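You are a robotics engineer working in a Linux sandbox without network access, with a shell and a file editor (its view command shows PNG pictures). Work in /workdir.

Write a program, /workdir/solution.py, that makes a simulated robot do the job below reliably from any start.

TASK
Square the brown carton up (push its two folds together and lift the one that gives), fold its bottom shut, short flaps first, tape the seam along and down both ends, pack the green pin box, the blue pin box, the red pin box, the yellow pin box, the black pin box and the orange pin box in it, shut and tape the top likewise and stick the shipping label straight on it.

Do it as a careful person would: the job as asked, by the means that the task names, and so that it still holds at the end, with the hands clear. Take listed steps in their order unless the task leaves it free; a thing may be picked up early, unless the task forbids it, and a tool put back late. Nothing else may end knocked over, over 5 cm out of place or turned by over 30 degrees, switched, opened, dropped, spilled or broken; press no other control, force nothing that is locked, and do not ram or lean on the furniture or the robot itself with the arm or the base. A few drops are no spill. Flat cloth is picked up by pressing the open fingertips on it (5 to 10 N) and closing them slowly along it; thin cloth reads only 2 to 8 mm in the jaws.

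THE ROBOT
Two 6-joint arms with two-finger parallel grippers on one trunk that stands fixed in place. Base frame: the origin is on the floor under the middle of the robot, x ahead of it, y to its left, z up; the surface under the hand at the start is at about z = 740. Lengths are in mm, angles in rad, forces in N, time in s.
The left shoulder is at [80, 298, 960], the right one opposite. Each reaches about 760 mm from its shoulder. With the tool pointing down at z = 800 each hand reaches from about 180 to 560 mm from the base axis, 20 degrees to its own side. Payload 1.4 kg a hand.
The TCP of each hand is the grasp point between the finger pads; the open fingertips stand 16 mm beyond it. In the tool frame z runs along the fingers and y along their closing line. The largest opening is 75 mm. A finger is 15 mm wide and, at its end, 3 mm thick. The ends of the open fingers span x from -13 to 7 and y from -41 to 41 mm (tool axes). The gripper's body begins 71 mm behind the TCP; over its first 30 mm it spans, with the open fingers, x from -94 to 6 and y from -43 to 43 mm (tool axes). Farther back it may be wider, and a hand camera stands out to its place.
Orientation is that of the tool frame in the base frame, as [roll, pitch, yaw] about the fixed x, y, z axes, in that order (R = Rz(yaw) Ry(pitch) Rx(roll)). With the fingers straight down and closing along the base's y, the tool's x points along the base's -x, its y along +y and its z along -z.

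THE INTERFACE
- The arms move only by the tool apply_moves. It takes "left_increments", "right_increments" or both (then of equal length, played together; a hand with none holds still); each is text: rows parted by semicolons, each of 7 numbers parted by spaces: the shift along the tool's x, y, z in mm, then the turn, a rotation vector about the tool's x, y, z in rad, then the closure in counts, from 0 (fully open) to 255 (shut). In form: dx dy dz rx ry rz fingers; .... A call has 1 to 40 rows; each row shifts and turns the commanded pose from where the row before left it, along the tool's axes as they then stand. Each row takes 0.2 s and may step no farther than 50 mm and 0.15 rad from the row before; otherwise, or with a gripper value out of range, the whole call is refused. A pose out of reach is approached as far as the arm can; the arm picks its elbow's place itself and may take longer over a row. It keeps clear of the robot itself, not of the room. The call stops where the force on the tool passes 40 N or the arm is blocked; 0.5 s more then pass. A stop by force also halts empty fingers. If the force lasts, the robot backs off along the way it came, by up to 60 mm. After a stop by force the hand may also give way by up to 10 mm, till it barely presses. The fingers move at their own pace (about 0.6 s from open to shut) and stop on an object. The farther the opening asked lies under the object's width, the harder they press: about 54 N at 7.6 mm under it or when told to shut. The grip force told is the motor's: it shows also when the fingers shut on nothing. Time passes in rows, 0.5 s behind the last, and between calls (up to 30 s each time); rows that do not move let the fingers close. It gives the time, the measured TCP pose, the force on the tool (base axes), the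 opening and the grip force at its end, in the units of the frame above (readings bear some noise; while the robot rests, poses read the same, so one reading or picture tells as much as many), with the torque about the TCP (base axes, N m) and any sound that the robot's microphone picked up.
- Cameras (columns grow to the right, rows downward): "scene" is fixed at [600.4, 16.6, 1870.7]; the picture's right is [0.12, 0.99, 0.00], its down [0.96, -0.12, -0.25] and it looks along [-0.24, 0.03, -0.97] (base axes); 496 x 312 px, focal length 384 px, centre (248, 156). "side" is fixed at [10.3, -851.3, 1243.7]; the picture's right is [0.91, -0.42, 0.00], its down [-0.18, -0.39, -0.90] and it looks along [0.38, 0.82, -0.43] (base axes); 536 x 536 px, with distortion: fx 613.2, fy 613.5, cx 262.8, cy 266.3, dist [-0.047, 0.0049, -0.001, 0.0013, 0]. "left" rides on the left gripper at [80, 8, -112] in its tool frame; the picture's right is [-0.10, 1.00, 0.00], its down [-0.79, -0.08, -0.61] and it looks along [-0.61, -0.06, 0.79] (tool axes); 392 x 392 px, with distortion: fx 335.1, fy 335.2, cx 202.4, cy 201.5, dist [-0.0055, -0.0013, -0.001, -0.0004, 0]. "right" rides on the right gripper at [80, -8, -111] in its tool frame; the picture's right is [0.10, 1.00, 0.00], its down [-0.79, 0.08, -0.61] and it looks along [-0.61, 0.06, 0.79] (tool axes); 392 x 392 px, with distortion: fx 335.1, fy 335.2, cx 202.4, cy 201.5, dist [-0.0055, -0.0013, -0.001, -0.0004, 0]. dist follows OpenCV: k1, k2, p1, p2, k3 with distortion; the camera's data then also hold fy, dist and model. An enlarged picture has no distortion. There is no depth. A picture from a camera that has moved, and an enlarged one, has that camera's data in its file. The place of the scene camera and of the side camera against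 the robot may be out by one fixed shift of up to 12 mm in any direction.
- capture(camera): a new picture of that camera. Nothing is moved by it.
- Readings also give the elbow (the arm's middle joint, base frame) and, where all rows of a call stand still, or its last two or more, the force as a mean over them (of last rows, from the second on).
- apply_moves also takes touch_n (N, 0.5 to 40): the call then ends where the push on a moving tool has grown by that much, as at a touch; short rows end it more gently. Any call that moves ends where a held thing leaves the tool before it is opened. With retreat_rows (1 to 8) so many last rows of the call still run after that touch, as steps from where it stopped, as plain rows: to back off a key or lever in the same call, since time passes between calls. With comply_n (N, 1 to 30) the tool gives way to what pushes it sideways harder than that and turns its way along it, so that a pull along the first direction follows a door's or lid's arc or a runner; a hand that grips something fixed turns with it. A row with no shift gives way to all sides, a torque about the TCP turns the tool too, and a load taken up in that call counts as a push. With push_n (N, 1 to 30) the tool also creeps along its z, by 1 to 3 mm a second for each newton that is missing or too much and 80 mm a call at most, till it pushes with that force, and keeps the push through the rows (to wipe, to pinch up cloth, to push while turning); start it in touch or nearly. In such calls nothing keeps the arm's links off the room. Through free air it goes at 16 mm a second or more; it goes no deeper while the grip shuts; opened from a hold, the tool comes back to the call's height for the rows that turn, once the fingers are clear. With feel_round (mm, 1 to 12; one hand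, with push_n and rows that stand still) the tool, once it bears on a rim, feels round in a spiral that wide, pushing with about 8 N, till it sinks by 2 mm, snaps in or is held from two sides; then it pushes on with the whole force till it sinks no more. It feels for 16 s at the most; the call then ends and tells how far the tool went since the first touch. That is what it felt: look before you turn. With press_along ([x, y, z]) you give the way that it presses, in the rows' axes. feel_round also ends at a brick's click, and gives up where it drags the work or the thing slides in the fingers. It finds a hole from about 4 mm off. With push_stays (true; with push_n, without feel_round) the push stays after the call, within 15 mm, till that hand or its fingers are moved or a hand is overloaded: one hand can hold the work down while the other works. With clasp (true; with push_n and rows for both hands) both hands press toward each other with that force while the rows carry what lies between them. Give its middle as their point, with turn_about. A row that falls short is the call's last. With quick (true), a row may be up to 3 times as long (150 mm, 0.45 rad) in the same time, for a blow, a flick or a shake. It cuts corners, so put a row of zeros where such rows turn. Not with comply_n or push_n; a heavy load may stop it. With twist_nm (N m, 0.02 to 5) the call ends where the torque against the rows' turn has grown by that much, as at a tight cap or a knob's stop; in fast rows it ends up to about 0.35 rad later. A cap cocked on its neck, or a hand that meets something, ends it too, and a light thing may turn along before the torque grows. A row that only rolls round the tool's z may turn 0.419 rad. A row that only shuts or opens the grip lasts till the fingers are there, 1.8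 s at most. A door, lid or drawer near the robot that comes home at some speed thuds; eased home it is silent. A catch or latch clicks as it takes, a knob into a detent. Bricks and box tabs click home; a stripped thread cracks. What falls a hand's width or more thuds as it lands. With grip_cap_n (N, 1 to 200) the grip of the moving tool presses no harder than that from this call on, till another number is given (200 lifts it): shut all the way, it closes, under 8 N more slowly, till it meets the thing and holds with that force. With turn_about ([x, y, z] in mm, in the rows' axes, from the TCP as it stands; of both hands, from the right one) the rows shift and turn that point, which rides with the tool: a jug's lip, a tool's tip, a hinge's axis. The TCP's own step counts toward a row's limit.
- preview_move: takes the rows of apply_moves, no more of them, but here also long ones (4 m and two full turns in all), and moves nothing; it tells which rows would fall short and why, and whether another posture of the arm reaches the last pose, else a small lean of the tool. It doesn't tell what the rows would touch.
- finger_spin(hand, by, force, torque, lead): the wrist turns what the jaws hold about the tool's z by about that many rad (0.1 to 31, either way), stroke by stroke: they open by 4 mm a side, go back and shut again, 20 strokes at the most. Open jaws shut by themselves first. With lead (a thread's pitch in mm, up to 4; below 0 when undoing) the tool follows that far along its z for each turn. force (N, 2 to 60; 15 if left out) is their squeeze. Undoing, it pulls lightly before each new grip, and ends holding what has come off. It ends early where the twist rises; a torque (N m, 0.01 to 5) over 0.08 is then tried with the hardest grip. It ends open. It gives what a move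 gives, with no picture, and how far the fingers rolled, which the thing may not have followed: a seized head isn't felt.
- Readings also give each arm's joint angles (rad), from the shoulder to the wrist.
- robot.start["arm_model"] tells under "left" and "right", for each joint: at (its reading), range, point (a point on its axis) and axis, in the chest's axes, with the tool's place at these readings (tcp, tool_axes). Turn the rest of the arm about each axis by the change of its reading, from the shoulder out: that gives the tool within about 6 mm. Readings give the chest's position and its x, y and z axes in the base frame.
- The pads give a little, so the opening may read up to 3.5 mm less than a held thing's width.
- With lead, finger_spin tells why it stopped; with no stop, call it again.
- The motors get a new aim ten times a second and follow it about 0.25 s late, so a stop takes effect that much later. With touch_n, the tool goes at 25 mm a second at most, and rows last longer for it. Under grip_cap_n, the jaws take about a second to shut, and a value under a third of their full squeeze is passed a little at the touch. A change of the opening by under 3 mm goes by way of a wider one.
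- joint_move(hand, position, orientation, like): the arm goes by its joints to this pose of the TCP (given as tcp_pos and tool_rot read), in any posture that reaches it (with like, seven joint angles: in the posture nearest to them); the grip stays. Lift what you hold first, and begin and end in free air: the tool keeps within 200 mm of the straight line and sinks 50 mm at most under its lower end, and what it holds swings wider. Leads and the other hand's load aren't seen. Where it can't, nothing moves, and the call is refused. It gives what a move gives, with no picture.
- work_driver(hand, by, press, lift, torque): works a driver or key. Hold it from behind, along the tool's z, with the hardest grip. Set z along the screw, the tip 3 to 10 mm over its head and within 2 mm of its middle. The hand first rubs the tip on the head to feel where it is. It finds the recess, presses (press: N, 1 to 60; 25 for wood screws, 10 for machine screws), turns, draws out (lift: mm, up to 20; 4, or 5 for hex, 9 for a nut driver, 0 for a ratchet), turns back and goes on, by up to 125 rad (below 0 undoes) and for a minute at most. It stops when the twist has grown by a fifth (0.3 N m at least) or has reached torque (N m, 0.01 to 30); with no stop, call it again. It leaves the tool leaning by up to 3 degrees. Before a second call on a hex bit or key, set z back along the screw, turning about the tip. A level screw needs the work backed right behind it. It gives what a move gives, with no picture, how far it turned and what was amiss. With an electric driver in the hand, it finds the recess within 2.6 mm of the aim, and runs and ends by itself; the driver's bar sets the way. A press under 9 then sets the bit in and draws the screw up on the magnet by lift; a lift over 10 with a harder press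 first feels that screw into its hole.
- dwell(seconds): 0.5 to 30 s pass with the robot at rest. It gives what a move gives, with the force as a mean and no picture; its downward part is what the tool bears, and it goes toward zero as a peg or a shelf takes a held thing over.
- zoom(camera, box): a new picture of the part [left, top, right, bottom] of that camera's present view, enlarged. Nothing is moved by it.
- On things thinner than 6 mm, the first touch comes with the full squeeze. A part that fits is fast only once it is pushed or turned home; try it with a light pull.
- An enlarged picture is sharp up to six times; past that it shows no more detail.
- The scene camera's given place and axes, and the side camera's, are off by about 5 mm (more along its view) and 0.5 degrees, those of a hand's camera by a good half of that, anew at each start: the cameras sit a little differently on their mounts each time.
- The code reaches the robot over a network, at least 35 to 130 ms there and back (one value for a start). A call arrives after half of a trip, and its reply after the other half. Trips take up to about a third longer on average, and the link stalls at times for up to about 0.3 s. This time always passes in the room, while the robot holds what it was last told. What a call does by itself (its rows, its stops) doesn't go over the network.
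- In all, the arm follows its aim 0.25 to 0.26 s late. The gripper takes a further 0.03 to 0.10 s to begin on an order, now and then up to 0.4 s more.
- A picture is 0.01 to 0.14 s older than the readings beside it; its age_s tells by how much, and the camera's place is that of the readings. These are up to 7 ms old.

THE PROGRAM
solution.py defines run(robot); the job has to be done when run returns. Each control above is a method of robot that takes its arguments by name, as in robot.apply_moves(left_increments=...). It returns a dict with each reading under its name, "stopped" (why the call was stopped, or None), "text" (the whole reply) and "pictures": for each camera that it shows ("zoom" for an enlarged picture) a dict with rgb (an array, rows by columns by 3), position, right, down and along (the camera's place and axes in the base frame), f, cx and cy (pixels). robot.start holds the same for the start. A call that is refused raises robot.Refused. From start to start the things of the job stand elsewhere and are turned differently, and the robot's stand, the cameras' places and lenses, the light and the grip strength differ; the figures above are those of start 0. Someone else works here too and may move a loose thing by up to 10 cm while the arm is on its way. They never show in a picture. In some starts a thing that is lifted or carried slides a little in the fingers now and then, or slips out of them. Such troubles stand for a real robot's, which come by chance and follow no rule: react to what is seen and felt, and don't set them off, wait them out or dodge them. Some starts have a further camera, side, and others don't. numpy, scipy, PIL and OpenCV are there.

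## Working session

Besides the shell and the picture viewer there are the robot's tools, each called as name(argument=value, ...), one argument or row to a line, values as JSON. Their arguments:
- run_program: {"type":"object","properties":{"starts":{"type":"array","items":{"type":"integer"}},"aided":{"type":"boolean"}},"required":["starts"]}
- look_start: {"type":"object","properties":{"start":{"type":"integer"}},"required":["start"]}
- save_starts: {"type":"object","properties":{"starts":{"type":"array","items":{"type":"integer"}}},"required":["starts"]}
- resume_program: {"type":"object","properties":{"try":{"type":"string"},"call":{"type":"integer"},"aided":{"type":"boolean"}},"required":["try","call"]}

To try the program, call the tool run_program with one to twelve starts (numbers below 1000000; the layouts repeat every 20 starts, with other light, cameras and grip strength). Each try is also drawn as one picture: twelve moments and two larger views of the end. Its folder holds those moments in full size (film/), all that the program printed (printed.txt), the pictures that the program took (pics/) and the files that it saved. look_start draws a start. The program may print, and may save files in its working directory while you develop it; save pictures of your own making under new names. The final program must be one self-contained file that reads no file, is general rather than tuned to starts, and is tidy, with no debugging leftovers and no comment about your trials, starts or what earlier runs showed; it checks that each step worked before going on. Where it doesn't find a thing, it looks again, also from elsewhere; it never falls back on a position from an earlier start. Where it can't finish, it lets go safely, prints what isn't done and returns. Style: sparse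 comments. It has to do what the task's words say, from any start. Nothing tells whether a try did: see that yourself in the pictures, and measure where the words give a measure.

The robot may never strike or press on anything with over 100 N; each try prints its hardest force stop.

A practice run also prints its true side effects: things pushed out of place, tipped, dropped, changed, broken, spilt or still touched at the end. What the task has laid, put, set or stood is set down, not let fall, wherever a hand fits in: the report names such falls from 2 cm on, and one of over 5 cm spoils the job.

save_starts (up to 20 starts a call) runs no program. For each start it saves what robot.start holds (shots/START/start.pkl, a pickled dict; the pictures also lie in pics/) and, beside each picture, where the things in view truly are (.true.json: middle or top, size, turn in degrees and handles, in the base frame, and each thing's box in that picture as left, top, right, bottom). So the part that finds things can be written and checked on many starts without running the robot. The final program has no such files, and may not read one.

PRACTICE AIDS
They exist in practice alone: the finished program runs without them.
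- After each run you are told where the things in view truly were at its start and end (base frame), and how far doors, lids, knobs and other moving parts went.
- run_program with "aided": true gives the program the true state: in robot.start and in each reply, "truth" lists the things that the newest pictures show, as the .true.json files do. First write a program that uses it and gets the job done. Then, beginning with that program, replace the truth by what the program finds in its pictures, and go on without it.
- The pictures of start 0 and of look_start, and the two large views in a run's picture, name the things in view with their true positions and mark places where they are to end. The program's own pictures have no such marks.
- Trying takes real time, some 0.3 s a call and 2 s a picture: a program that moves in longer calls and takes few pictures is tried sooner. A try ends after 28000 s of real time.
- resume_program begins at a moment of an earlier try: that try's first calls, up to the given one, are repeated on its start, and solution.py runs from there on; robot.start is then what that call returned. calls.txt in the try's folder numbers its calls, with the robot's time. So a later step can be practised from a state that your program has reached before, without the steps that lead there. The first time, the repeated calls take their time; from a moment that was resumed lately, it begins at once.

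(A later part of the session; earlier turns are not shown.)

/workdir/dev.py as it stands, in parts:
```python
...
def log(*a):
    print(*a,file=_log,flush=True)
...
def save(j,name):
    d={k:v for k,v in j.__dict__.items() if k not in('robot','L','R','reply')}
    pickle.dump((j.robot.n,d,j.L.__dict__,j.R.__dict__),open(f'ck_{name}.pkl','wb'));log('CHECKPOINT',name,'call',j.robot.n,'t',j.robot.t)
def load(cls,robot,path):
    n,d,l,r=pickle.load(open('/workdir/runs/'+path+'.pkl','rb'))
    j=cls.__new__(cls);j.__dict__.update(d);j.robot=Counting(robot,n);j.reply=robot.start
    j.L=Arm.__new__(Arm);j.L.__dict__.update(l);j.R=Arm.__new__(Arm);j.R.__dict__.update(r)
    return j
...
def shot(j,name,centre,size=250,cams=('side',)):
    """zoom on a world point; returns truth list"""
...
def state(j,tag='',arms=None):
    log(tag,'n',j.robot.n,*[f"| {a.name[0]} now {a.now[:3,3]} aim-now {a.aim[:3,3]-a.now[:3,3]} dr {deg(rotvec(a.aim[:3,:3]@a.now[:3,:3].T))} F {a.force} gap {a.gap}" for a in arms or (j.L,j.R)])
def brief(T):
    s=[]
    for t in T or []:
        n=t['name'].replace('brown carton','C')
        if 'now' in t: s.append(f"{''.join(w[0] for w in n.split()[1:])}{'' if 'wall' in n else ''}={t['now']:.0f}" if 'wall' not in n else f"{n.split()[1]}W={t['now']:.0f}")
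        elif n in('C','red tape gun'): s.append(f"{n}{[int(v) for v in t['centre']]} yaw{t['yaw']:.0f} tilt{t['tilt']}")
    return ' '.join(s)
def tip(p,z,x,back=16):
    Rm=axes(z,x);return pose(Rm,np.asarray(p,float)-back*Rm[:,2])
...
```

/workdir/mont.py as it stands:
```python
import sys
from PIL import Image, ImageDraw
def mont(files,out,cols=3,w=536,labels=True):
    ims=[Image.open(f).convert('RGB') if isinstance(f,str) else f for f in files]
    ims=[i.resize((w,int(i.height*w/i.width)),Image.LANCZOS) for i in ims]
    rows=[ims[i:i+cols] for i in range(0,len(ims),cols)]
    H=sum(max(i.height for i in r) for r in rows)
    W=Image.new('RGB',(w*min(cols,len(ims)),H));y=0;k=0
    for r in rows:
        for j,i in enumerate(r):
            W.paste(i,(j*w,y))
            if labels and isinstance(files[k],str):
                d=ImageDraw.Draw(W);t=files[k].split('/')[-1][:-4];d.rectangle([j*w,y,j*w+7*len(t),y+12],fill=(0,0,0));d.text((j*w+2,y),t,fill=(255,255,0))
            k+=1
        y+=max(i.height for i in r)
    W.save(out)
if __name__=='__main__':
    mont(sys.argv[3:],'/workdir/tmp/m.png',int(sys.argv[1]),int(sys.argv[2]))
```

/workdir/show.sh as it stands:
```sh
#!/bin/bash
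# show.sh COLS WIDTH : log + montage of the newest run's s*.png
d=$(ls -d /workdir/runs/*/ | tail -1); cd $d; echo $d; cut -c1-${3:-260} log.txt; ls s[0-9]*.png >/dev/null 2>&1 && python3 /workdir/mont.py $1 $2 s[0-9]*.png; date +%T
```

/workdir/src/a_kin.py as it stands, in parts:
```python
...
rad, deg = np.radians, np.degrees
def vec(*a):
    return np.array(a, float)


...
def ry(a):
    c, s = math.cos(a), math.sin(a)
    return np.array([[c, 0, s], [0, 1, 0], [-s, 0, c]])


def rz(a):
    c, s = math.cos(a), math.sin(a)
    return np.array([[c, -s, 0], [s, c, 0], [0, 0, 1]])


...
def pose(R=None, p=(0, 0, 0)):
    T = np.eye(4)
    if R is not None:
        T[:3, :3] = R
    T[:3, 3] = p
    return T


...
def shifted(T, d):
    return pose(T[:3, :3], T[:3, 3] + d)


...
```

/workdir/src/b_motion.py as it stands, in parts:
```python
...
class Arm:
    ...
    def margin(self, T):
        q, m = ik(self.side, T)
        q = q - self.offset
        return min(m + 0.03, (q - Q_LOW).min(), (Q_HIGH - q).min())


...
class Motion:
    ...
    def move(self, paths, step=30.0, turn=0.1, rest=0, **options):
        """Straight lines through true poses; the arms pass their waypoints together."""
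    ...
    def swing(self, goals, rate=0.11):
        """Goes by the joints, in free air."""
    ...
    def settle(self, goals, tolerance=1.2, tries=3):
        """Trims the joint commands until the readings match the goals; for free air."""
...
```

View /workdir/tmp/m.png

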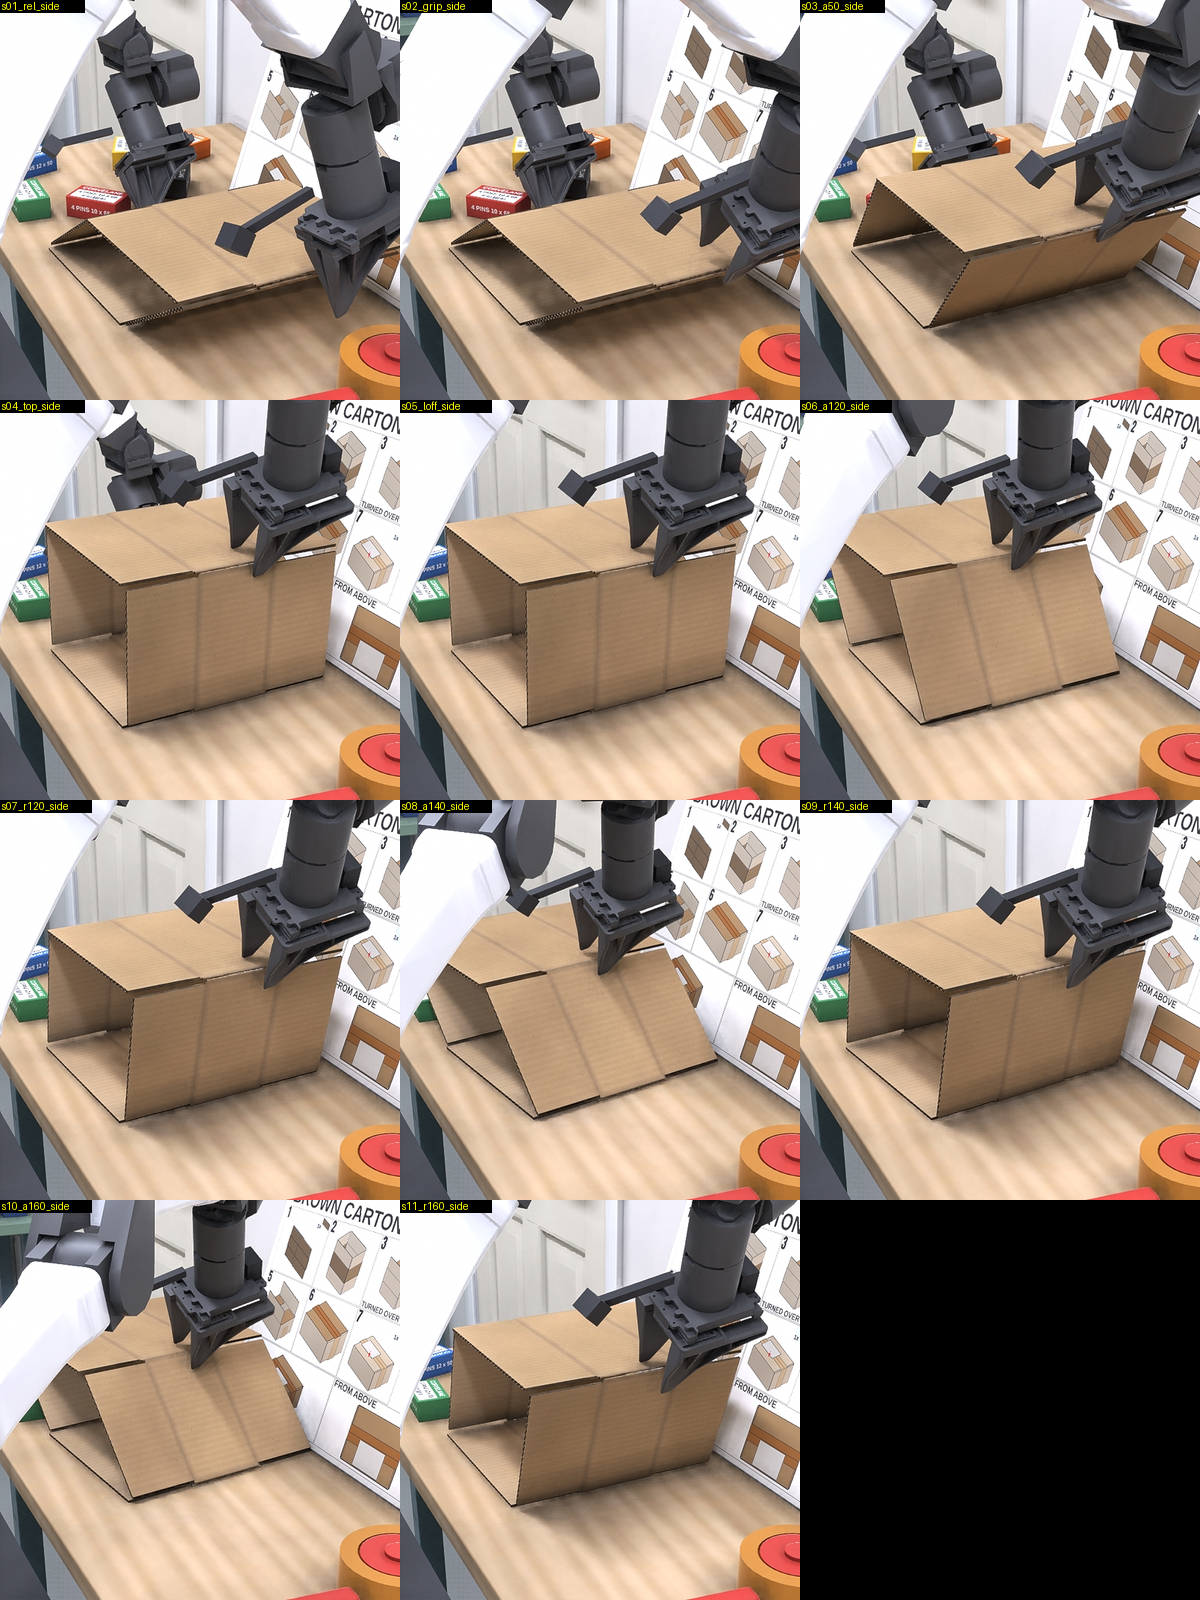

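```bash
cd /workdir; cat t_reach3.py | head -50; cat >> dev.py <<'EOF'
def tget(T,name):
    return next((t for t in T or [] if t['name']==name or t['name']=='brown carton '+name),None)
EOF
cat > solution.py <<'EOF'
exec(open('/workdir/dev.py').read())
def run(robot):
    j=load(Motion,robot,'022_start0/ck_r140');L,R=j.L,j.R
    def look(n,c=(410,0,860)):
        T=shot(j,n,vec(*c),260);log(n,brief(T),L.force,R.force);return T
    L.loads={};R.loads={}
    j.move({R:shifted(R.aim,vec(0,-40,50))});R.fingers=255;L.fingers=255
    T=look('free');c=tget(T,'brown carton');th=rad([t['now'] for t in T if t['name'].endswith(('left wall','right wall'))][0])
    F=pose(rz(rad(c['yaw']+90)),[*c['centre'][:2],740])
    M=F@pose(None,[0,-80*np.cos(th),3+80*np.sin(th)])
    def hand(arm,M,out,p,dz=0,g=35):
        # M: carton middle; hand pitched by p in M's axes
        s=arm.side;p=rad(p);g=rad(g)
        d=vec(np.sin(p),0,-np.cos(p));x=vec(-np.cos(p),0,-np.sin(p))
        return M@tip([0,-s*(113+out),dz],s*Y*np.cos(g)+d*np.sin(g),x)
    p0=50
    for a in (L,R): log(a.name,[round(a.margin(hand(a,M,o,p)),2) for o in (0,30) for p in (30,40,50,60)])
    j.move({L:shifted(hand(L,M,40,p0),Z*90),R:shifted(hand(R,M,40,p0),Z*90)})
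    g={L:hand(L,M,15,p0,-5),R:hand(R,M,15,p0,5)};j.move(g);j.settle(g);look('pre');save(j,'pre')
    def both(M,f):
        for a in (L,R): a.loads={'c':(M[:3,1]*a.side*f,[0,0,16])} if f else {}
    both(M,6);j.move({L:hand(L,M,0,p0,-5),R:hand(R,M,0,p0,5)},step=3,rest=2);look('clasp');state(j)
    def go(Ms,**k): j.move({L:[hand(L,m,0,p0,-5) for m in Ms],R:[hand(R,m,0,p0,5) for m in Ms]},**k)
    M1=pose(None,[410,-40,900]);both(M1,6)
    go([shifted(M,Z*30),M1],step=12);look('up');state(j)
    for a in (45,90):
        Ms=[M1@pose(ry(rad(b))) for b in range(a-30,a+1,15)]
        log([[round(h.margin(hand(h,m,0,p0)),2) for h in (L,R)] for m in Ms])
        go(Ms,step=12,turn=.08);look(f't{a}');state(j)
    M2=pose(ry(rad(90)),[410,-40,868]);go([M2],step=6);look('down');state(j)
    both(M2,0);j.move({L:hand(L,M2,30,p0,-5),R:hand(R,M2,30,p0,5)},step=6);T=look('off');save(j,'stand')
    for t in T: log({k:v for k,v in t.items() if k in('name','centre','now','yaw','tilt','foot_top_z')}) if 'carton' in t['name'] else 0
EOF
```

```text
exec(open('src/a_kin.py').read())
def clear(side,T):
    q,m=ik(side,T);_,P,_=chain(side,q)
    pts=[(P[3],42),(P[4],40),(at(T,[80,0,-112]),22),(at(T,[-44,0,-110]),45),(at(T,[-85,0,-85]),25)]
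    d=min(np.hypot(max(0,p[0]-135),max(0,p[2]-890))-r for p,r in pts)
    low=min(p[2]-r-740 for p,r in pts)
    return m,d,low
def hand(side,c,gam,pitch,roll):
    n=Y*side;d=vec(np.sin(pitch),0,-np.cos(pitch));z=n*np.cos(gam)+d*np.sin(gam)
    Rm=axes(z,-vec(np.cos(pitch),0,np.sin(pitch)))@rz(side*roll)
    return pose(Rm,c-n*113-16*z)
for roll in(0,90,-90):
  for gam in(15,25,40,55):
    out=[]
    for c in[(270,-60,823),(355,-60,823),(440,-60,823),(270,-60,875),(355,-60,875),(355,-60,805),(355,-130,823),(355,0,823)]:
        ok=[]
        for p in range(-60,111,5):
            r=[clear(s,hand(s,vec(*c),rad(gam),rad(p),rad(roll))) for s in(1,-1)]
            if min(a[0] for a in r)>.06 and min(a[1] for a in r)>5 and min(a[2] for a in r)>20: ok.append(p)
        out.append(f"{ok[0]:4d}..{ok[-1]:3d}" if ok else '    -    ')
    print(f'{roll:4d} {gam:3d}',' |'.join(out))
```

resume_program(
  try="022_start0",
  call=49,
  aided=true,
)

```text
start 0: the program ran to its end; ended at 103 s after 20 calls; force stops 0; side effects: none; picture: runs/023_start0/film.png
truly, at the start (base frame, mm): brown carton middle [435.0, 86.0, 742.0], turned -84.0 degrees; pin box middle [315.0, 317.0, 755.0], turned -93.0 degrees; brown carton inside top [393.0, 82.0, 823.0], turned -84.0 degrees; pin box middle [355.0, 459.0, 755.0], turned -163.0 degrees; pin box middle [396.0, 262.0, 755.0], turned -49.0 degrees; pin box middle [507.0, 438.0, 755.0], turned -114.0 degrees; pin box middle [525.0, 305.0, 755.0], turned -119.0 degrees; pin box middle [601.0, 437.0, 755.0], turned -71.0 degrees; shipping label middle [326.0, -472.0, 815.0], turned -85.0 degrees; brown carton front bottom flap middle [347.0, 78.0, 742.0], turned to 0.0 degrees (shut 90.0, open 0.0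); brown carton left bottom flap middle [347.0, 108.0, 748.0], turned to 0.0 degrees (shut 90.0, open 0.0); brown carton back bottom flap middle [362.0, -81.0, 751.0], turned to 0.0 degrees (shut 90.0, open 0.0); brown carton right bottom flap middle [369.0, -111.0, 745.0], turned to -0.0 degrees (shut 90.0, open 0.0); brown carton left wall middle [432.0, 116.0, 748.0], turned to 2.0 degrees (shut 90.0, open 0.0); brown carton back wall middle [451.0, -73.0, 751.0], turned to 178.0 degrees (shut 90.0, open 0.0); brown carton right wall middle [454.0, -103.0, 745.0], turned to 2.0 degrees (shut 90.0, open 0.0)
truly, at the end (base frame, mm): brown carton middle [343.0, -52.0, 869.0], turned -82.0 degrees; pin box middle [315.0, 317.0, 755.0], turned -93.0 degrees; brown carton inside top [424.0, -41.0, 911.0], turned -82.0 degrees; pin box middle [355.0, 459.0, 755.0], turned -163.0 degrees; pin box middle [392.0, 282.0, 755.0], turned -47.0 degrees; pin box middle [507.0, 438.0, 755.0], turned -114.0 degrees; pin box middle [525.0, 305.0, 755.0], turned -119.0 degrees; pin box middle [601.0, 437.0, 755.0], turned -71.0 degrees; shipping label middle [326.0, -472.0, 815.0], turned -85.0 degrees; brown carton left wall middle [409.0, 71.0, 869.0], turned to 90.9 degrees (shut 90.0, open 0.0); brown carton right wall middle [439.0, -150.0, 869.0], turned to 90.9 degrees (shut 90.0, open 0.0); brown carton right top flap middle [439.0, -150.0, 784.0], turned to -0.0 degrees (shut 90.0, open 0.0); brown carton left bottom flap middle [409.0, 71.0, 954.0], turned to 0.0 degrees (shut 90.0, open 0.0); brown carton left top flap middle [409.0, 71.0, 784.0], turned to 0.0 degrees (shut 90.0, open 0.0); red tape gun middle [457.0, -279.0, 769.0], turned -5.0 degrees; brown carton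 right bottom flap middle [439.0, -150.0, 954.0], turned to -0.0 degrees (shut 90.0, open 0.0)
truly, parts that move: brown carton front bottom flap turns from 90 (shut) to 0 (open) degrees: 0 at the start, 0 to 0.5 on the way, 0.4 at the end; brown carton left bottom flap turns from 90 (shut) to 0 (open) degrees: 0 at the start, 0 to 0 on the way, 0 at the end; brown carton back bottom flap turns from 90 (shut) to 0 (open) degrees: 0 at the start, 0 to 0 on the way, 0 at the end; brown carton right bottom flap turns from 90 (shut) to 0 (open) degrees: -0 at the start, -0 to -0 on the way, -0 at the end; brown carton left wall turns from 90 (shut) to 0 (open) degrees: 2 at the start, 2 to 94.9 on the way, 90.9 at the end; brown carton back wall turns from 90 (shut) to 0 (open) degrees: 178 at the start, 45 to 178 on the way, 88.9 at the end; brown carton right wall turns from 90 (shut) to 0 (open) degrees: 2 at the start, 2 to 135 on the way, 90.9 at the end; brown carton right top flap turns from 90 (shut) to 0 (open) degrees: -0 at the start, -0 to -0 on the way, -0 at the end
```

```bash
cd /workdir; ./show.sh 4 330
```

```text
/workdir/runs/023_start0/
free C[443, 103, 742] yaw-81 tilt0 rightW=77 rbf=-0 backW=103 rtf=-0 bbf=0 btf=0 leftW=77 [-0.4  0.3 -0.4] [ 0.3 -0.2 -0.2]
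left [np.float64(0.54), np.float64(0.55), np.float64(0.52), np.float64(0.42), np.float64(0.5), np.float64(0.49), np.float64(0.48), np.float64(0.43)]
right [np.float64(0.66), np.float64(0.68), np.float64(0.7), np.float64(0.65), np.float64(0.62), np.float64(0.63), np.float64(0.64), np.float64(0.65)]
pre C[443, 103, 742] yaw-81 tilt0 leftW=77 rightW=77 lbf=0 rbf=-0 rtf=-0 ltf=0 backW=103 [-0.1  0.5 -1.6] [ 0.9 -1.1  0. ]
CHECKPOINT pre call 57 t 86.3
clasp C[449, 85, 742] yaw-80 tilt0 leftW=88 rightW=88 lbf=0 rbf=-0 rtf=-0 ltf=0 backW=92 bbf=0 [-1.4  7.1  0.6] [ 0.7 -6.2  1.3]
 n 59 | l now [418.3 207.  825.3] aim-now [ 0.9  1.1 -3.6] dr [ 0.8 -0.   0.8] F [-1.4  7.1  0.6] gap 0.3 | r now [459.6 -40.3 836.1] aim-now [-0.9 -0.7 -4.3] dr [-1.   0.4 -0.8] F [ 0.7 -6.2  1.3] gap 0.1
up C[408, -43, 812] yaw-89 tilt2 leftW=92 rightW=92 lbf=0 rbf=-0 rtf=-0 ltf=0 backW=88 [-0.7  6.3 -1. ] [ 0.5 -5.6 -0.3]
 n 61 | l now [398.5  85.9 898. ] aim-now [4.4 0.2 2.9] dr [-0.2 -1.   0.2] F [-0.7  6.3 -1. ] gap 0.3 | r now [ 404.7 -164.   906.2] aim-now [-1.7 -2.2  4.7] dr [ 0.2 -0.5  0.1] F [ 0.5 -5.6 -0.3] gap 0.1
[[np.float64(0.68), np.float64(0.58)], [np.float64(0.63), np.float64(0.58)], [np.float64(0.57), np.float64(0.59)]]
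t45 C[352, -46, 838] yaw-90 tilt46 leftW=92 rightW=92 lbf=0 rbf=-0 rtf=-0 ltf=0 backW=88 [-2.4  6.1 -1.3] [ 0.  -7.2 -0.3]
 n 63 | l now [402.5  85.  904.6] aim-now [3.1 1.1 1. ] dr [-1.7  0.9  0.1] F [-2.4  6.1 -1.3] gap 0.3 | r now [ 412.2 -164.2  913.4] aim-now [ 0.5 -1.9 -0.7] dr [-0.1  0.1 -0.1] F [ 0.  -7.2 -0.3] gap 0.1
[[np.float64(0.52), np.float64(0.41)], [np.float64(0.4), np.float64(0.1)], [np.float64(0.05), np.float64(-0.21)]]
t90 C[346, -58, 881] yaw-81 tilt90 leftW=92 rightW=92 lbf=0 rbf=-0 rtf=-0 ltf=0 backW=88 [-2.9  3.8  0.9] [-3.3 -4.  -0.6]
 n 65 | l now [406.3  81.9 915.6] aim-now [ 4.6  4.2 -8.5] dr [-0.5  0.5  0.8] F [-2.9  3.8  0.9] gap 0.3 | r now [ 452.1 -163.   876.8] aim-now [-31.2  -3.1  30.2] dr [-0.3 14.8  0.2] F [-3.3 -4.  -0.6] gap 0.1
down C[343, -52, 869] yaw-82 tilt90 leftW=91 rightW=91 lbf=0 rbf=-0 rtf=-0 ltf=0 backW=89 [-1.7  7.6  3. ] [ 1.9 -5.4  4.2]
 n 67 | l now [406.9  86.  888.9] aim-now [  4.    0.1 -13.8] dr [-0.6 -0.6  0.2] F [-1.7  7.6  3. ] gap 0.3 | r now [ 447.5 -161.4  873.8] aim-now [-26.6  -4.7   1.3] dr [-2.1 10.1  2.4] F [ 1.9 -5.4  4.2] gap 0.1
off C[343, -52, 869] yaw-82 tilt90 leftW=91 rightW=91 rtf=-0 lbf=0 ltf=0 red tape gun[457, -279, 769] yaw-5 tilt0 rbf=-0 [ 1.9 -0.2 -0.8] [-2.4 -0.3  0.6]
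CHECKPOINT stand call 69 t 103.3
{'name': 'brown carton', 'centre': [343.0, -52.0, 869.0], 'yaw': -82.0, 'tilt': 90, 'foot_top_z': [821.0, 917.0]}
{'name': 'brown carton inside', 'yaw': -82.0}
{'name': 'brown carton left wall', 'centre': [409.0, 71.0, 869.0], 'now': 90.9}
{'name': 'brown carton right wall', 'centre': [439.0, -150.0, 869.0], 'now': 90.9}
{'name': 'brown carton right top flap', 'centre': [439.0, -150.0, 784.0], 'now': -0.0}
{'name': 'brown carton left bottom flap', 'centre': [409.0, 71.0, 954.0], 'now': 0.0}
{'name': 'brown carton left top flap', 'centre': [409.0, 71.0, 784.0], 'now': 0.0}
{'name': 'brown carton right bottom flap', 'centre': [439.0, -150.0, 954.0], 'now': -0.0}
17:16:13
```

View /workdir/tmp/m.png

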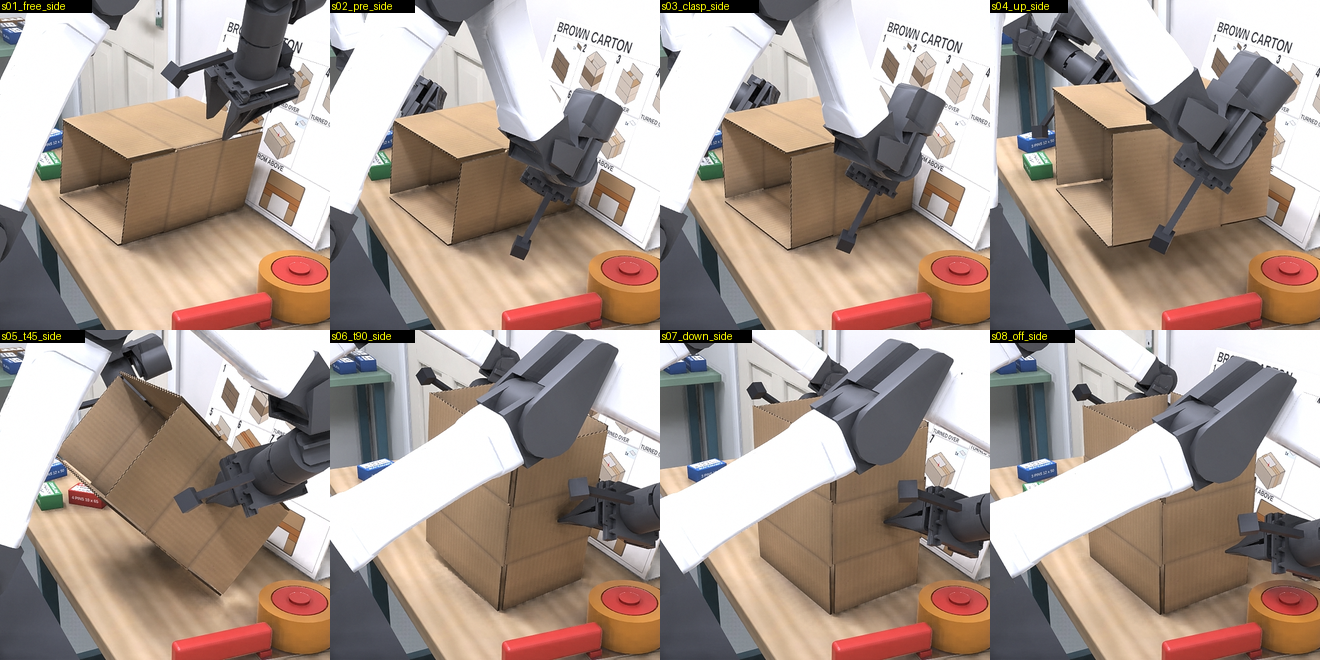

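```bash
cd /workdir
cat >> dev.py <<'EOF'
def mg(arm,Ts): return np.round([arm.margin(T) for T in Ts],2).tolist()
EOF
cat > solution.py <<'EOF'
exec(open('/workdir/dev.py').read())
def run(robot):
    j=load(Motion,robot,'023_start0/ck_stand');L,R=j.L,j.R
    def look(n,c=(410,-40,920)):
        T=shot(j,n,vec(*c),220);T2=j.robot.capture(camera='scene')['truth'];T=list({t['name']:t for t in T+T2}.values());log(n,brief(T),L.force,R.force);return T
    M=pose(rz(rad(8)),[423.7,-40.7,913])
    def hand(arm,th,rho,out=0,lean=None,u=-25):
        s=arm.side;t=rad(th);lean=rad(np.interp(th,[0,90,140],[50,30,15]) if lean is None else lean)
        p=vec(u,-s*110,0)+rho*(s*Y*np.sin(t)+Z*np.cos(t))+(4+out)*(-s*Y*np.cos(t)+Z*np.sin(t))
        return M@tip(p,s*Y*np.tan(lean)-Z+.45*X,-X)
    for a in (L,R): log(mg(a,[hand(a,t,50) for t in (0,30,60,90,120,150)]))
    j.move({a:shifted(a.aim,-a.side*Y*30) for a in (L,R)})
    j.swing({a:hand(a,0,55,50) for a in (L,R)})
    g={a:hand(a,0,55,15) for a in (L,R)};j.move(g);j.settle(g);look('pre');save(j,'pre')
    def path(a,t0,t1,rho=None): return [hand(a,t,np.interp(t,[0,90,130],[55,50,35])) for t in np.linspace(t0,t1,int(abs(t1-t0)/10)+1)]
    j.move({a:path(a,0,45) for a in (L,R)},step=10,rest=3);look('f45');state(j)
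    j.move({a:path(a,45,90) for a in (L,R)},step=10,rest=3);look('f90');state(j)
    j.move({a:path(a,90,0) for a in (L,R)},step=15,rest=3);look('r90')
    j.move({a:path(a,0,130) for a in (L,R)},step=10,rest=3);look('f130');state(j)
    j.move({a:path(a,130,30) for a in (L,R)},step=15,rest=3);look('r130');save(j,'r130')
    j.move({a:path(a,30,160) for a in (L,R)},step=10,rest=3);look('f160');state(j)
    j.move({a:path(a,160,30) for a in (L,R)},step=15,rest=3);look('r160');save(j,'r160')
    j.robot.dwell(seconds=8);look('later')
EOF
```

```text
(no output)
```

resume_program(
  try="023_start0",
  call=69,
  aided=true,
)

```text
start 0: the program ran to its end; ended at 146 s after 32 calls; force stops 0; side effects: none; picture: runs/024_start0/film.png
truly, at the start (base frame, mm): brown carton middle [435.0, 86.0, 742.0], turned -84.0 degrees; pin box middle [315.0, 317.0, 755.0], turned -93.0 degrees; brown carton inside top [393.0, 82.0, 823.0], turned -84.0 degrees; pin box middle [355.0, 459.0, 755.0], turned -163.0 degrees; pin box middle [396.0, 262.0, 755.0], turned -49.0 degrees; pin box middle [507.0, 438.0, 755.0], turned -114.0 degrees; pin box middle [525.0, 305.0, 755.0], turned -119.0 degrees; pin box middle [601.0, 437.0, 755.0], turned -71.0 degrees; shipping label middle [326.0, -472.0, 815.0], turned -85.0 degrees; brown carton front bottom flap middle [347.0, 78.0, 742.0], turned to 0.0 degrees (shut 90.0, open 0.0); brown carton left bottom flap middle [347.0, 108.0, 748.0], turned to 0.0 degrees (shut 90.0, open 0.0); brown carton back bottom flap middle [362.0, -81.0, 751.0], turned to 0.0 degrees (shut 90.0, open 0.0); brown carton right bottom flap middle [369.0, -111.0, 745.0], turned to -0.0 degrees (shut 90.0, open 0.0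); brown carton left wall middle [432.0, 116.0, 748.0], turned to 2.0 degrees (shut 90.0, open 0.0); brown carton back wall middle [451.0, -73.0, 751.0], turned to 178.0 degrees (shut 90.0, open 0.0); brown carton right wall middle [454.0, -103.0, 745.0], turned to 2.0 degrees (shut 90.0, open 0.0)
truly, at the end (base frame, mm): brown carton middle [347.0, -55.0, 869.0], turned -83.0 degrees; pin box middle [315.0, 317.0, 755.0], turned -93.0 degrees; brown carton inside top [428.0, -44.0, 911.0], turned -83.0 degrees; pin box middle [355.0, 459.0, 755.0], turned -163.0 degrees; pin box middle [392.0, 282.0, 755.0], turned -47.0 degrees; pin box middle [507.0, 438.0, 755.0], turned -114.0 degrees; pin box middle [525.0, 305.0, 755.0], turned -119.0 degrees; pin box middle [601.0, 437.0, 755.0], turned -71.0 degrees; shipping label middle [326.0, -472.0, 815.0], turned -85.0 degrees; brown carton left bottom flap middle [419.0, 32.0, 931.0], turned to 64.1 degrees (shut 90.0, open 0.0); brown carton right bottom flap middle [437.0, -118.0, 933.0], turned to 61.5 degrees (shut 90.0, open 0.0); brown carton left wall middle [414.0, 69.0, 869.0], turned to 91.3 degrees (shut 90.0, open 0.0); brown carton front bottom flap middle [346.0, -55.0, 958.0], turned to -1.4 degrees (shut 90.0, open 0.0); brown carton right wall middle [442.0, -153.0, 869.0], turned to 91.3 degrees (shut 90.0, open 0.0); brown carton back bottom flap middle [510.0, -30.0, 958.0], turned to -1.4 degrees (shut 90.0, open 0.0); brown carton back wall middle [509.0, -30.0, 869.0], turned to 88.7 degrees (shut 90.0, open 0.0)
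truly, parts that move: brown carton front bottom flap turns from 90 (shut) to 0 (open) degrees: 0 at the start, -1.5 to 0.4 on the way, -1.4 at the end; brown carton left bottom flap turns from 90 (shut) to 0 (open) degrees: 0 at the start, 0 to 116 on the way, 64.1 at the end; brown carton back bottom flap turns from 90 (shut) to 0 (open) degrees: 0 at the start, -1.5 to 0 on the way, -1.4 at the end; brown carton right bottom flap turns from 90 (shut) to 0 (open) degrees: -0 at the start, -0 to 112.9 on the way, 61.5 at the end; brown carton left wall turns from 90 (shut) to 0 (open) degrees: 2 at the start, 2 to 95.6 on the way, 91.3 at the end; brown carton back wall turns from 90 (shut) to 0 (open) degrees: 178 at the start, 84.4 to 178 on the way, 88.7 at the end; brown carton right wall turns from 90 (shut) to 0 (open) degrees: 2 at the start, 2 to 95.6 on the way, 91.3 at the end; brown carton right top flap turns from 90 (shut) to 0 (open) degrees: -0 at the start, -0 to -0 on the way, -0 at the end
```

```bash
cd /workdir; ./show.sh 5 260
```

```text
/workdir/runs/024_start0/
[0.88, 0.97, 1.04, 1.08, 1.11, 1.09]
[0.67, 0.82, 0.93, 1.01, 1.05, 1.08]
pre C[345, -57, 869] yaw-82 tilt90 lbf=0 rbf=-0 leftW=95 rightW=95 fbf=0 bbf=0 ltf=0 [-0.9  0.1  0. ] [0.8 0.1 0.2]
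CHECKPOINT pre call 77 t 110.1
f45 C[351, -58, 869] yaw-82 tilt90 rbf=33 lbf=37 leftW=95 fbf=-1 rightW=95 bbf=-1 backW=85 [-2.8  5.6  3.1] [ 0.9 -4.5  3.6]
 n 80 | l now [386.9  47.7 970.4] aim-now [-5.  -8.  -5.9] dr [-0.6  0.7 -1. ] F [-2.8  5.6  3.1] gap 0.3 | r now [ 409.4 -138.2  971.2] aim-now [-3.7  8.7 -6.6] dr [0.8 1.6 0.9] F [ 0.9 -4.5  3.6] gap 0.0
f90 C[354, -58, 869] yaw-82 tilt90 rbf=74 lbf=80 fbf=-2 leftW=92 rightW=92 bbf=-2 backW=88 [-1.5  3.6  3.5] [ 0.8 -1.9  3.9]
 n 83 | l now [391.5  24.8 944.3] aim-now [ -7.7  -3.  -14.4] dr [ 0.5  2.1 -0.5] F [-1.5  3.6  3.5] gap 0.3 | r now [ 407.6 -115.1  942.1] aim-now [ -5.    3.3 -12.1] dr [-0.5  2.6  0.4] F [ 0.8 -1.9  3.9] gap 0.0
r90 C[348, -58, 869] yaw-82 tilt90 rbf=38 lbf=42 leftW=92 rightW=92 fbf=-2 bbf=-2 ltf=0 [ 1.1 -0.7  0.3] [-1.3  0.8 -0.4]
f130 C[351, -55, 869] yaw-82 tilt90 rbf=95 lbf=101 leftW=91 rightW=91 fbf=-2 bbf=-2 backW=89 [-1.9  0.5  3.8] [0.2 2.  3.4]
 n 89 | l now [389.4  24.6 928.2] aim-now [ -8.6  14.7 -20.6] dr [4.  2.4 0.6] F [-1.9  0.5  3.8] gap 0.3 | r now [ 406.2 -113.9  922.9] aim-now [ -1.7 -15.5 -15.3] dr [-4.2  1.2 -1.4] F [0.2 2.  3.4] gap 0.0
r130 C[348, -55, 869] yaw-82 tilt90 lbf=55 rbf=51 leftW=91 fbf=-2 rightW=91 bbf=-2 backW=89 [ 1.4 -0.5  0.6] [-1.1  0.1 -0.3]
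CHECKPOINT r130 call 92 t 128.3
f160 C[350, -55, 869] yaw-82 tilt90 rbf=113 lbf=116 rightW=91 leftW=91 fbf=-1 ltf=0 rtf=-0 [-0.2 -2.3  3.4] [-0.2  1.9  3.4]
 n 95 | l now [389.5  28.7 916.8] aim-now [-10.5  23.3 -21.2] dr [5.  2.8 1.2] F [-0.2 -2.3  3.4] gap 0.3 | r now [ 411.2 -124.3  911.5] aim-now [ -4.9 -17.9 -15.8] dr [-4.1  2.5 -1.4] F [-0.2  1.9  3.4] gap 0.0
r160 C[347, -55, 869] yaw-83 tilt90 lbf=64 rbf=62 leftW=91 fbf=-1 rightW=91 bbf=-1 backW=89 [ 1.1 -0.6  0.2] [-1.6  0.5 -0.3]
CHECKPOINT r160 call 98 t 137.1
later C[347, -55, 869] yaw-83 tilt90 lbf=64 rbf=62 leftW=91 fbf=-1 rightW=91 bbf=-1 backW=89 [ 1.1 -0.6  0.2] [-1.6  0.5 -0.3]
17:18:41
```

View /workdir/tmp/m.png

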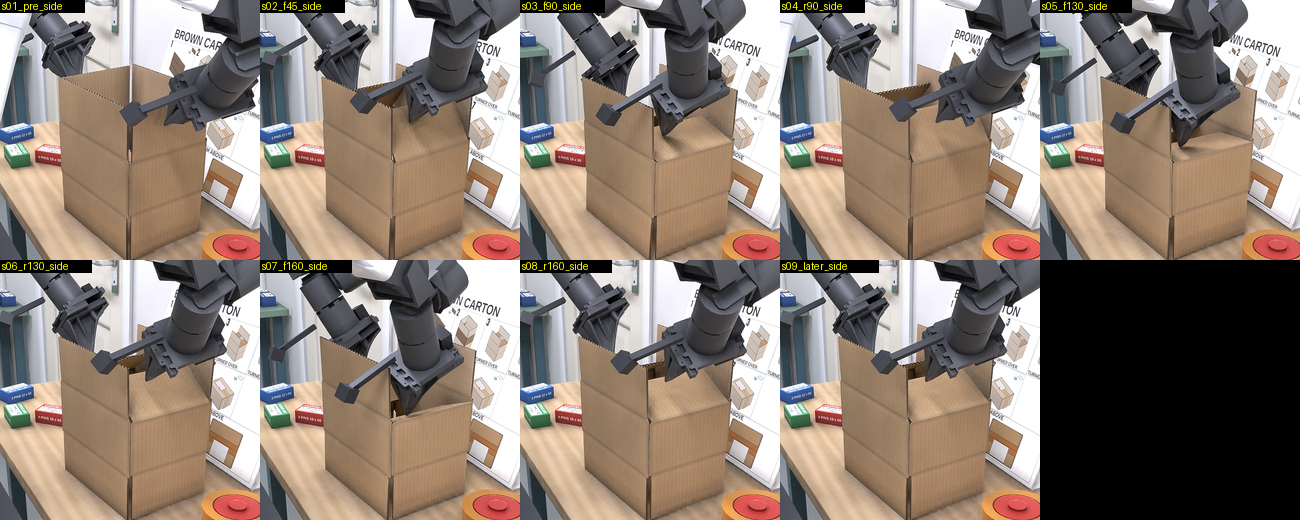

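```bash
cd /workdir
ls runs/002_start0 runs/003_start0 runs/005_start0 runs/006_start0 runs/016_start0 runs/017_start0 runs/018_start0 runs/019_start0 | head -150 | tr '\n' ' '; cat t_reach2.py; cat runs/019_start0/solution.py
```

```text
runs/002_start0: calls.txt card.png card1.png card2.png card3.png carton.png film.png gun.png gun2.png gunS.png gunS2.png lab.png printed.txt solution.py  runs/003_start0: calls.txt film.png printed.txt solution.py  runs/005_start0: calls.txt film.png log.txt printed.txt s01_y-25_side.png s02_y-115_side.png s03_y-115_side.png s04_y-25_side.png s05_shut_right.png s06_y65_side.png solution.py  runs/006_start0: calls.txt film.png log.txt printed.txt s01_down_side.png s02_in_side.png s03_a10_side.png s04_a30_side.png s05_a60_side.png s06_a90_side.png s07_a105_side.png s08_rel_side.png s09_rel5_side.png solution.py  runs/016_start0: calls.txt film film.png g.pkl log.txt pics printed.txt solution.py  runs/017_start0: calls.txt ck_over.pkl ck_s100.pkl film film.png log.txt pics printed.txt s01_grip_side.png s02_up_side.png s03_over_side.png s04_down_side.png s05_s50_side.png s06_s100_side.png s07_lift_side.png s08_tilt_side.png s09_away_side.png solution.py  runs/018_start0: calls.txt ck_s100.pkl film film.png log.txt pics printed.txt s01_down_side.png s02_s50_side.png s03_s100_side.png s04_lift_side.png s05_tilt_side.png s06_away_side.png solution.py  runs/019_start0: calls.txt ck_over.pkl film film.png log.txt pics printed.txt s01_s50_side.png s02_lift_side.png s03_s50_side.png s04_lift_side.png s05_s50_side.png s06_lift_side.png solution.py exec(open('t_reach.py').read().split('res=[]')[0])
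path[:]=[(-128,-45,20),(-122,10,22),(-50,12,35),(125,12,48),(128,-65,48),(128,-65,28)]
for a0 in(-185,-215,-255):
  for ph in (0,15,25,35,45,120,135,150,165):
    if ph>90 and a0>-250: continue
    p=rad(ph);s,c=np.sin(p),np.cos(p)
    H=pose(axes([s,0,-c],[-c,0,-s]),[a0,33,0]);out=[]
    for c0 in[(320,-130),(320,0),(410,-130),(410,0)]:
        r=[(score(1,H,c0,rad(az)),az) for az in range(0,360,10)];b=max(r)
        ok=[az for (m,l),az in r if m>.15]
        out.append(f"{b[0][0]:.2f}@{b[1]} x{min(999,b[0][1]):.0f} {ok[:1]+ok[-1:]}")
    print(a0,ph,' | '.join(out))
exec(open('/workdir/dev.py').read())
def run(robot):
    j=load(Motion,robot,'017_start0/ck_over');L,R=j.L,j.R;H=j.H
    F=pose(rz(rad(6)),[436,85,740]);u,v=F[:3,0],F[:3,1];t=-u;p0=at(F,[20,30,9+12])
    g=lambda s,h,lam=30:gun_at(p0+t*s+Z*h,t,rad(lam))@H
    rol=lambda:at(R.now@inv(H),[0,0,0]);rp=at(inv(H),[0,0,0])
    def look(n,size=90): 
        T=shot(j,n,rol(),size);log(n,rol(),R.force,R.moment*10,names(T),gtruth(T),at(R.now@inv(H),[-141.5,50.5,0]))
    log([round(R.margin(g(0,0,l)),2) for l in range(0,81,10)])
    lp=lambda z:tip(at(F,[-10,100,z]),[0.1,-.6,-1],-u)
    j.move({L:[shifted(L.aim,Z*50),lp(40),lp(-8)]})
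    R.bias*=0;R.loads['w']=(Z*4.8,at(inv(H),[-125,45,0]))
    j.move({R:g(0,15)});j.settle({R:g(0,15)});log(deg(R.bias));save(j,'over')
    for lam,f in[(30,8),(65,8),(30,18)]:
        j.move({R:g(0,15,lam)});j.settle({R:g(0,15,lam)})
        j.move({R:g(0,-4,lam)},step=6)
        R.loads['p']=(-Z*f,rp)
        j.move({R:g(0,-4,lam)},rest=10)
        j.move({R:g(45,-4,lam)},step=6,rest=3);look('s50')
        j.move({R:g(90,-4,lam)},step=6,rest=3)
        R.loads.pop('p')
        j.move({R:g(100,20,lam)},step=6,rest=3);look('lift')
```

```bash
cd /workdir; python3 mont.py 3 500 runs/002_start0/gun.png runs/002_start0/gun2.png runs/002_start0/gunS2.png runs/002_start0/card.png runs/017_start0/s02_up_side.png runs/017_start0/s06_s100_side.png; cat t_reach.py | head -40
```

```text
exec(open('src/a_kin.py').read())
import itertools
def gun_at(p,t,lam):
    a=-(Z*np.cos(lam)+t*np.sin(lam));b=-t*np.cos(lam)+Z*np.sin(lam)
    return pose(np.column_stack([a,b,np.cross(a,b)]),p)
path=[(-135,-50,8),(-125,12,8),(-50,12,25),(125,12,45),(130,-65,45),(130,-65,25)]
def score(side,H,c,az):
    t=vec(np.cos(az),np.sin(az),0);m=9;low=1e9
    for top in(919,842):
        for s,h,l in path:
            T=gun_at(vec(c[0],c[1],top+h)+t*s,t,rad(l))@H
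            m=min(m,ik(side,T)[1])
            for p in at(T,[[80,0,-112],[-44,0,-166],[-44,0,-120]]):
                if p[2]<950: low=min(low,p[0])
            if m<-.3: return m,low
    return m,low
res=[]
for side,kind,ph,a0 in itertools.product((1,-1),('nat','flip','pistolA','pistolB','pistolC','pistolD','natU','flipU'),(-20,0,15,30,45,60),(-195,-250)):
    p=rad(ph);s,c=np.sin(p),np.cos(p)
    z,x={'nat':([s,0,-c],[-c,0,-s]),'flip':([s,0,-c],[c,0,s]),'natU':([s,0,c],[-c,0,s]),'flipU':([s,0,c],[c,0,-s]),'pistolA':([s,-c,0],[-c,-s,0]),'pistolB':([s,-c,0],[c,s,0]),'pistolC':([s,c,0],[-c,s,0]),'pistolD':([s,c,0],[c,-s,0])}[kind]
    H=pose(axes(z,x),[a0,33,0]);best=[]
    for c0 in[(320,-130),(320,0),(410,-130),(410,0)]:
        b=max((score(side,H,c0,rad(az))+(az,) for az in range(0,360,10)));best.append((round(b[0],2),int(min(b[1],999)),b[2]))
    res.append((min(b[0] for b in best),side,kind,ph,a0,best))
res.sort(reverse=True)
for r in res[:16]: print(*r[1:5],[(float(a),b,c) for a,b,c in r[5]])
print()
for r in res:
    if r[1]==1 and r[2]=='nat' and r[4]==-195: print(*r[1:5],[(float(a),b,c) for a,b,c in r[5]])
```

View /workdir/tmp/m.png

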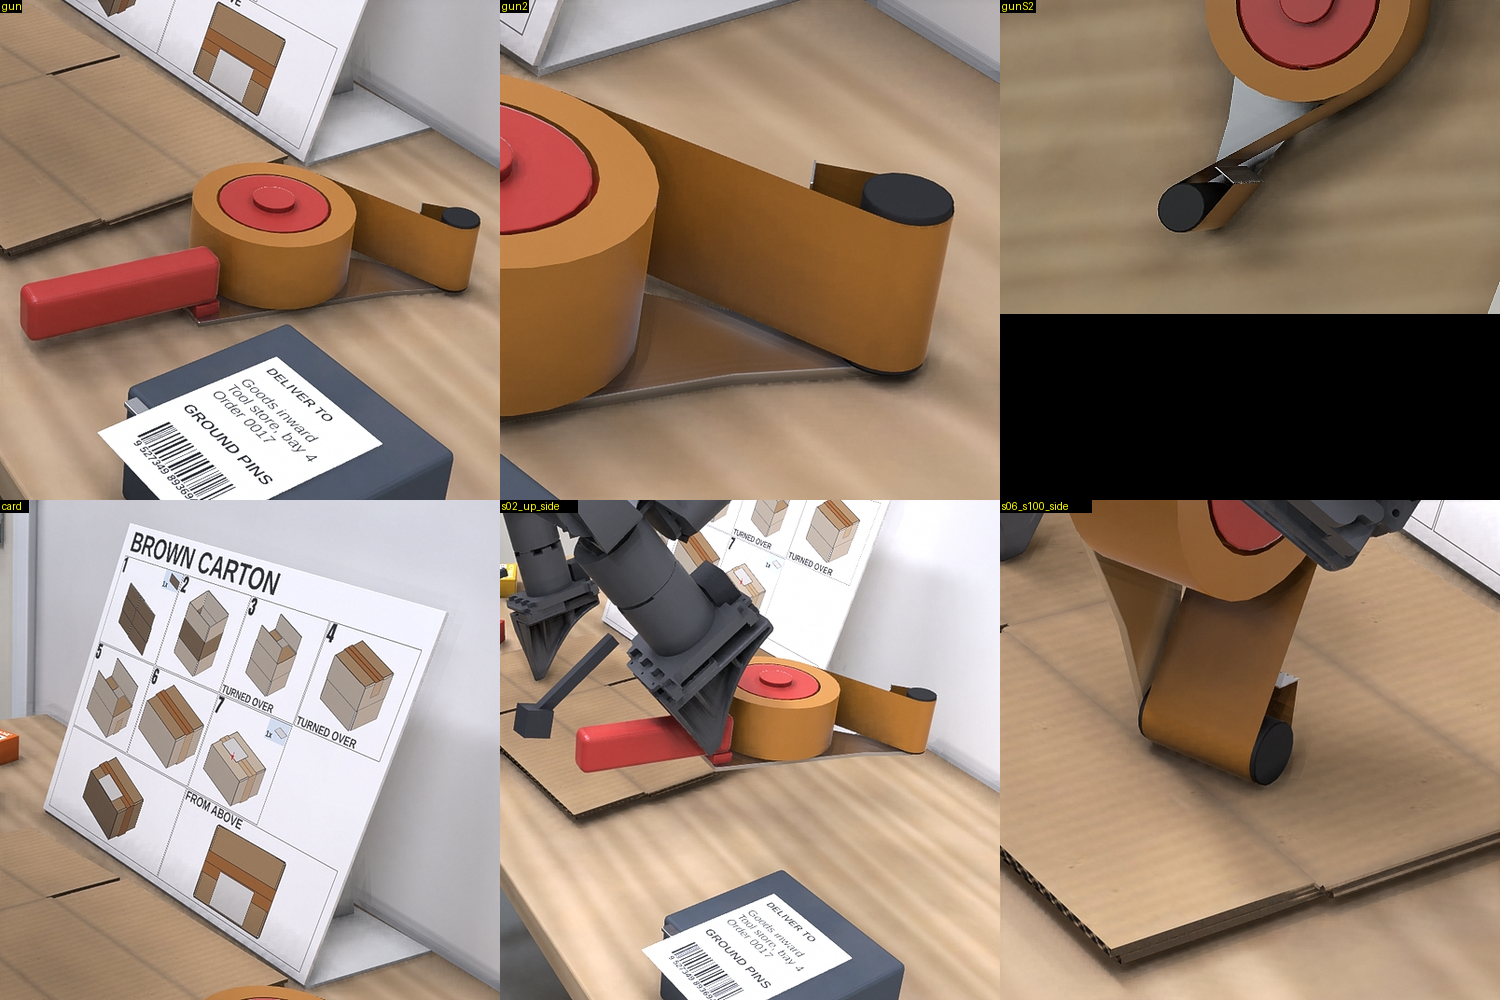

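```bash
cd /workdir; cat >> dev.py <<'EOF'
def look2(j,n,c,size=220,cams=('side',)):
    T=shot(j,n,vec(*c),size,cams);T2=j.robot.capture(camera='scene')['truth'];T=list({t['name']:t for t in (T or [])+T2}.values());log(n,brief(T),j.L.force,j.R.force);return T
EOF
cat > solution.py <<'EOF'
exec(open('/workdir/dev.py').read())
def run(robot):
    j=load(Motion,robot,'024_start0/ck_r160');L,R=j.L,j.R
    look=lambda n:look2(j,n,(410,-40,920))
    M=pose(rz(rad(7)),[428,-44,917])
    def hand(arm,e,th,rho,v,out=0,pitch=40,lean=25):
        t=rad(th);s=arm.side
        p=vec(e*80,v,0)+rho*(-e*X*np.sin(t)+Z*np.cos(t))+(4+out)*(e*X*np.cos(t)+Z*np.sin(t))
        return M@tip(p,s*Y*np.tan(rad(lean))-Z+X*np.tan(rad(pitch)),-X)
    near=lambda t,o=0:hand(R,-1,t,60,-55,o,np.interp(t,[0,90],[50,30]))
    far=lambda t,o=0:hand(L,1,t,60,45,o+np.interp(t,[0,50],[14,0]),np.interp(t,[0,90],[30,20]),35)
    log(mg(R,[near(t) for t in(0,45,90)]),mg(L,[far(t) for t in(0,45,90)]))
    j.move({a:shifted(a.aim,-a.side*Y*50+Z*55) for a in (L,R)})
    j.move({R:[shifted(near(0,25),-Y*110+Z*20),near(0,25)],L:[shifted(far(0,15),Z*45+Y*30),far(0,15)]});look('pre');state(j);save(j,'pre')
    for a,b in((0,20),(20,45),(45,70),(70,95),(95,110)):
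        j.move({R:[near(t) for t in np.linspace(a,b,4)],L:[far(t) for t in np.linspace(a,b,4)]},step=8,rest=3);look(f'f{b}');state(j)
    for a in (L,R): a.loads={'p':(-Z*6,[0,0,16])}
    j.move({R:near(95),L:far(95)},rest=5);look('press');state(j);save(j,'shut')
    j.robot.dwell(seconds=20);look('held')
    for a in (L,R): a.loads={}
    j.move({R:[near(t) for t in np.linspace(90,20,5)],L:[far(t) for t in np.linspace(90,20,5)]},step=12,rest=3);look('rel')
EOF
```

```text
(no output)
```

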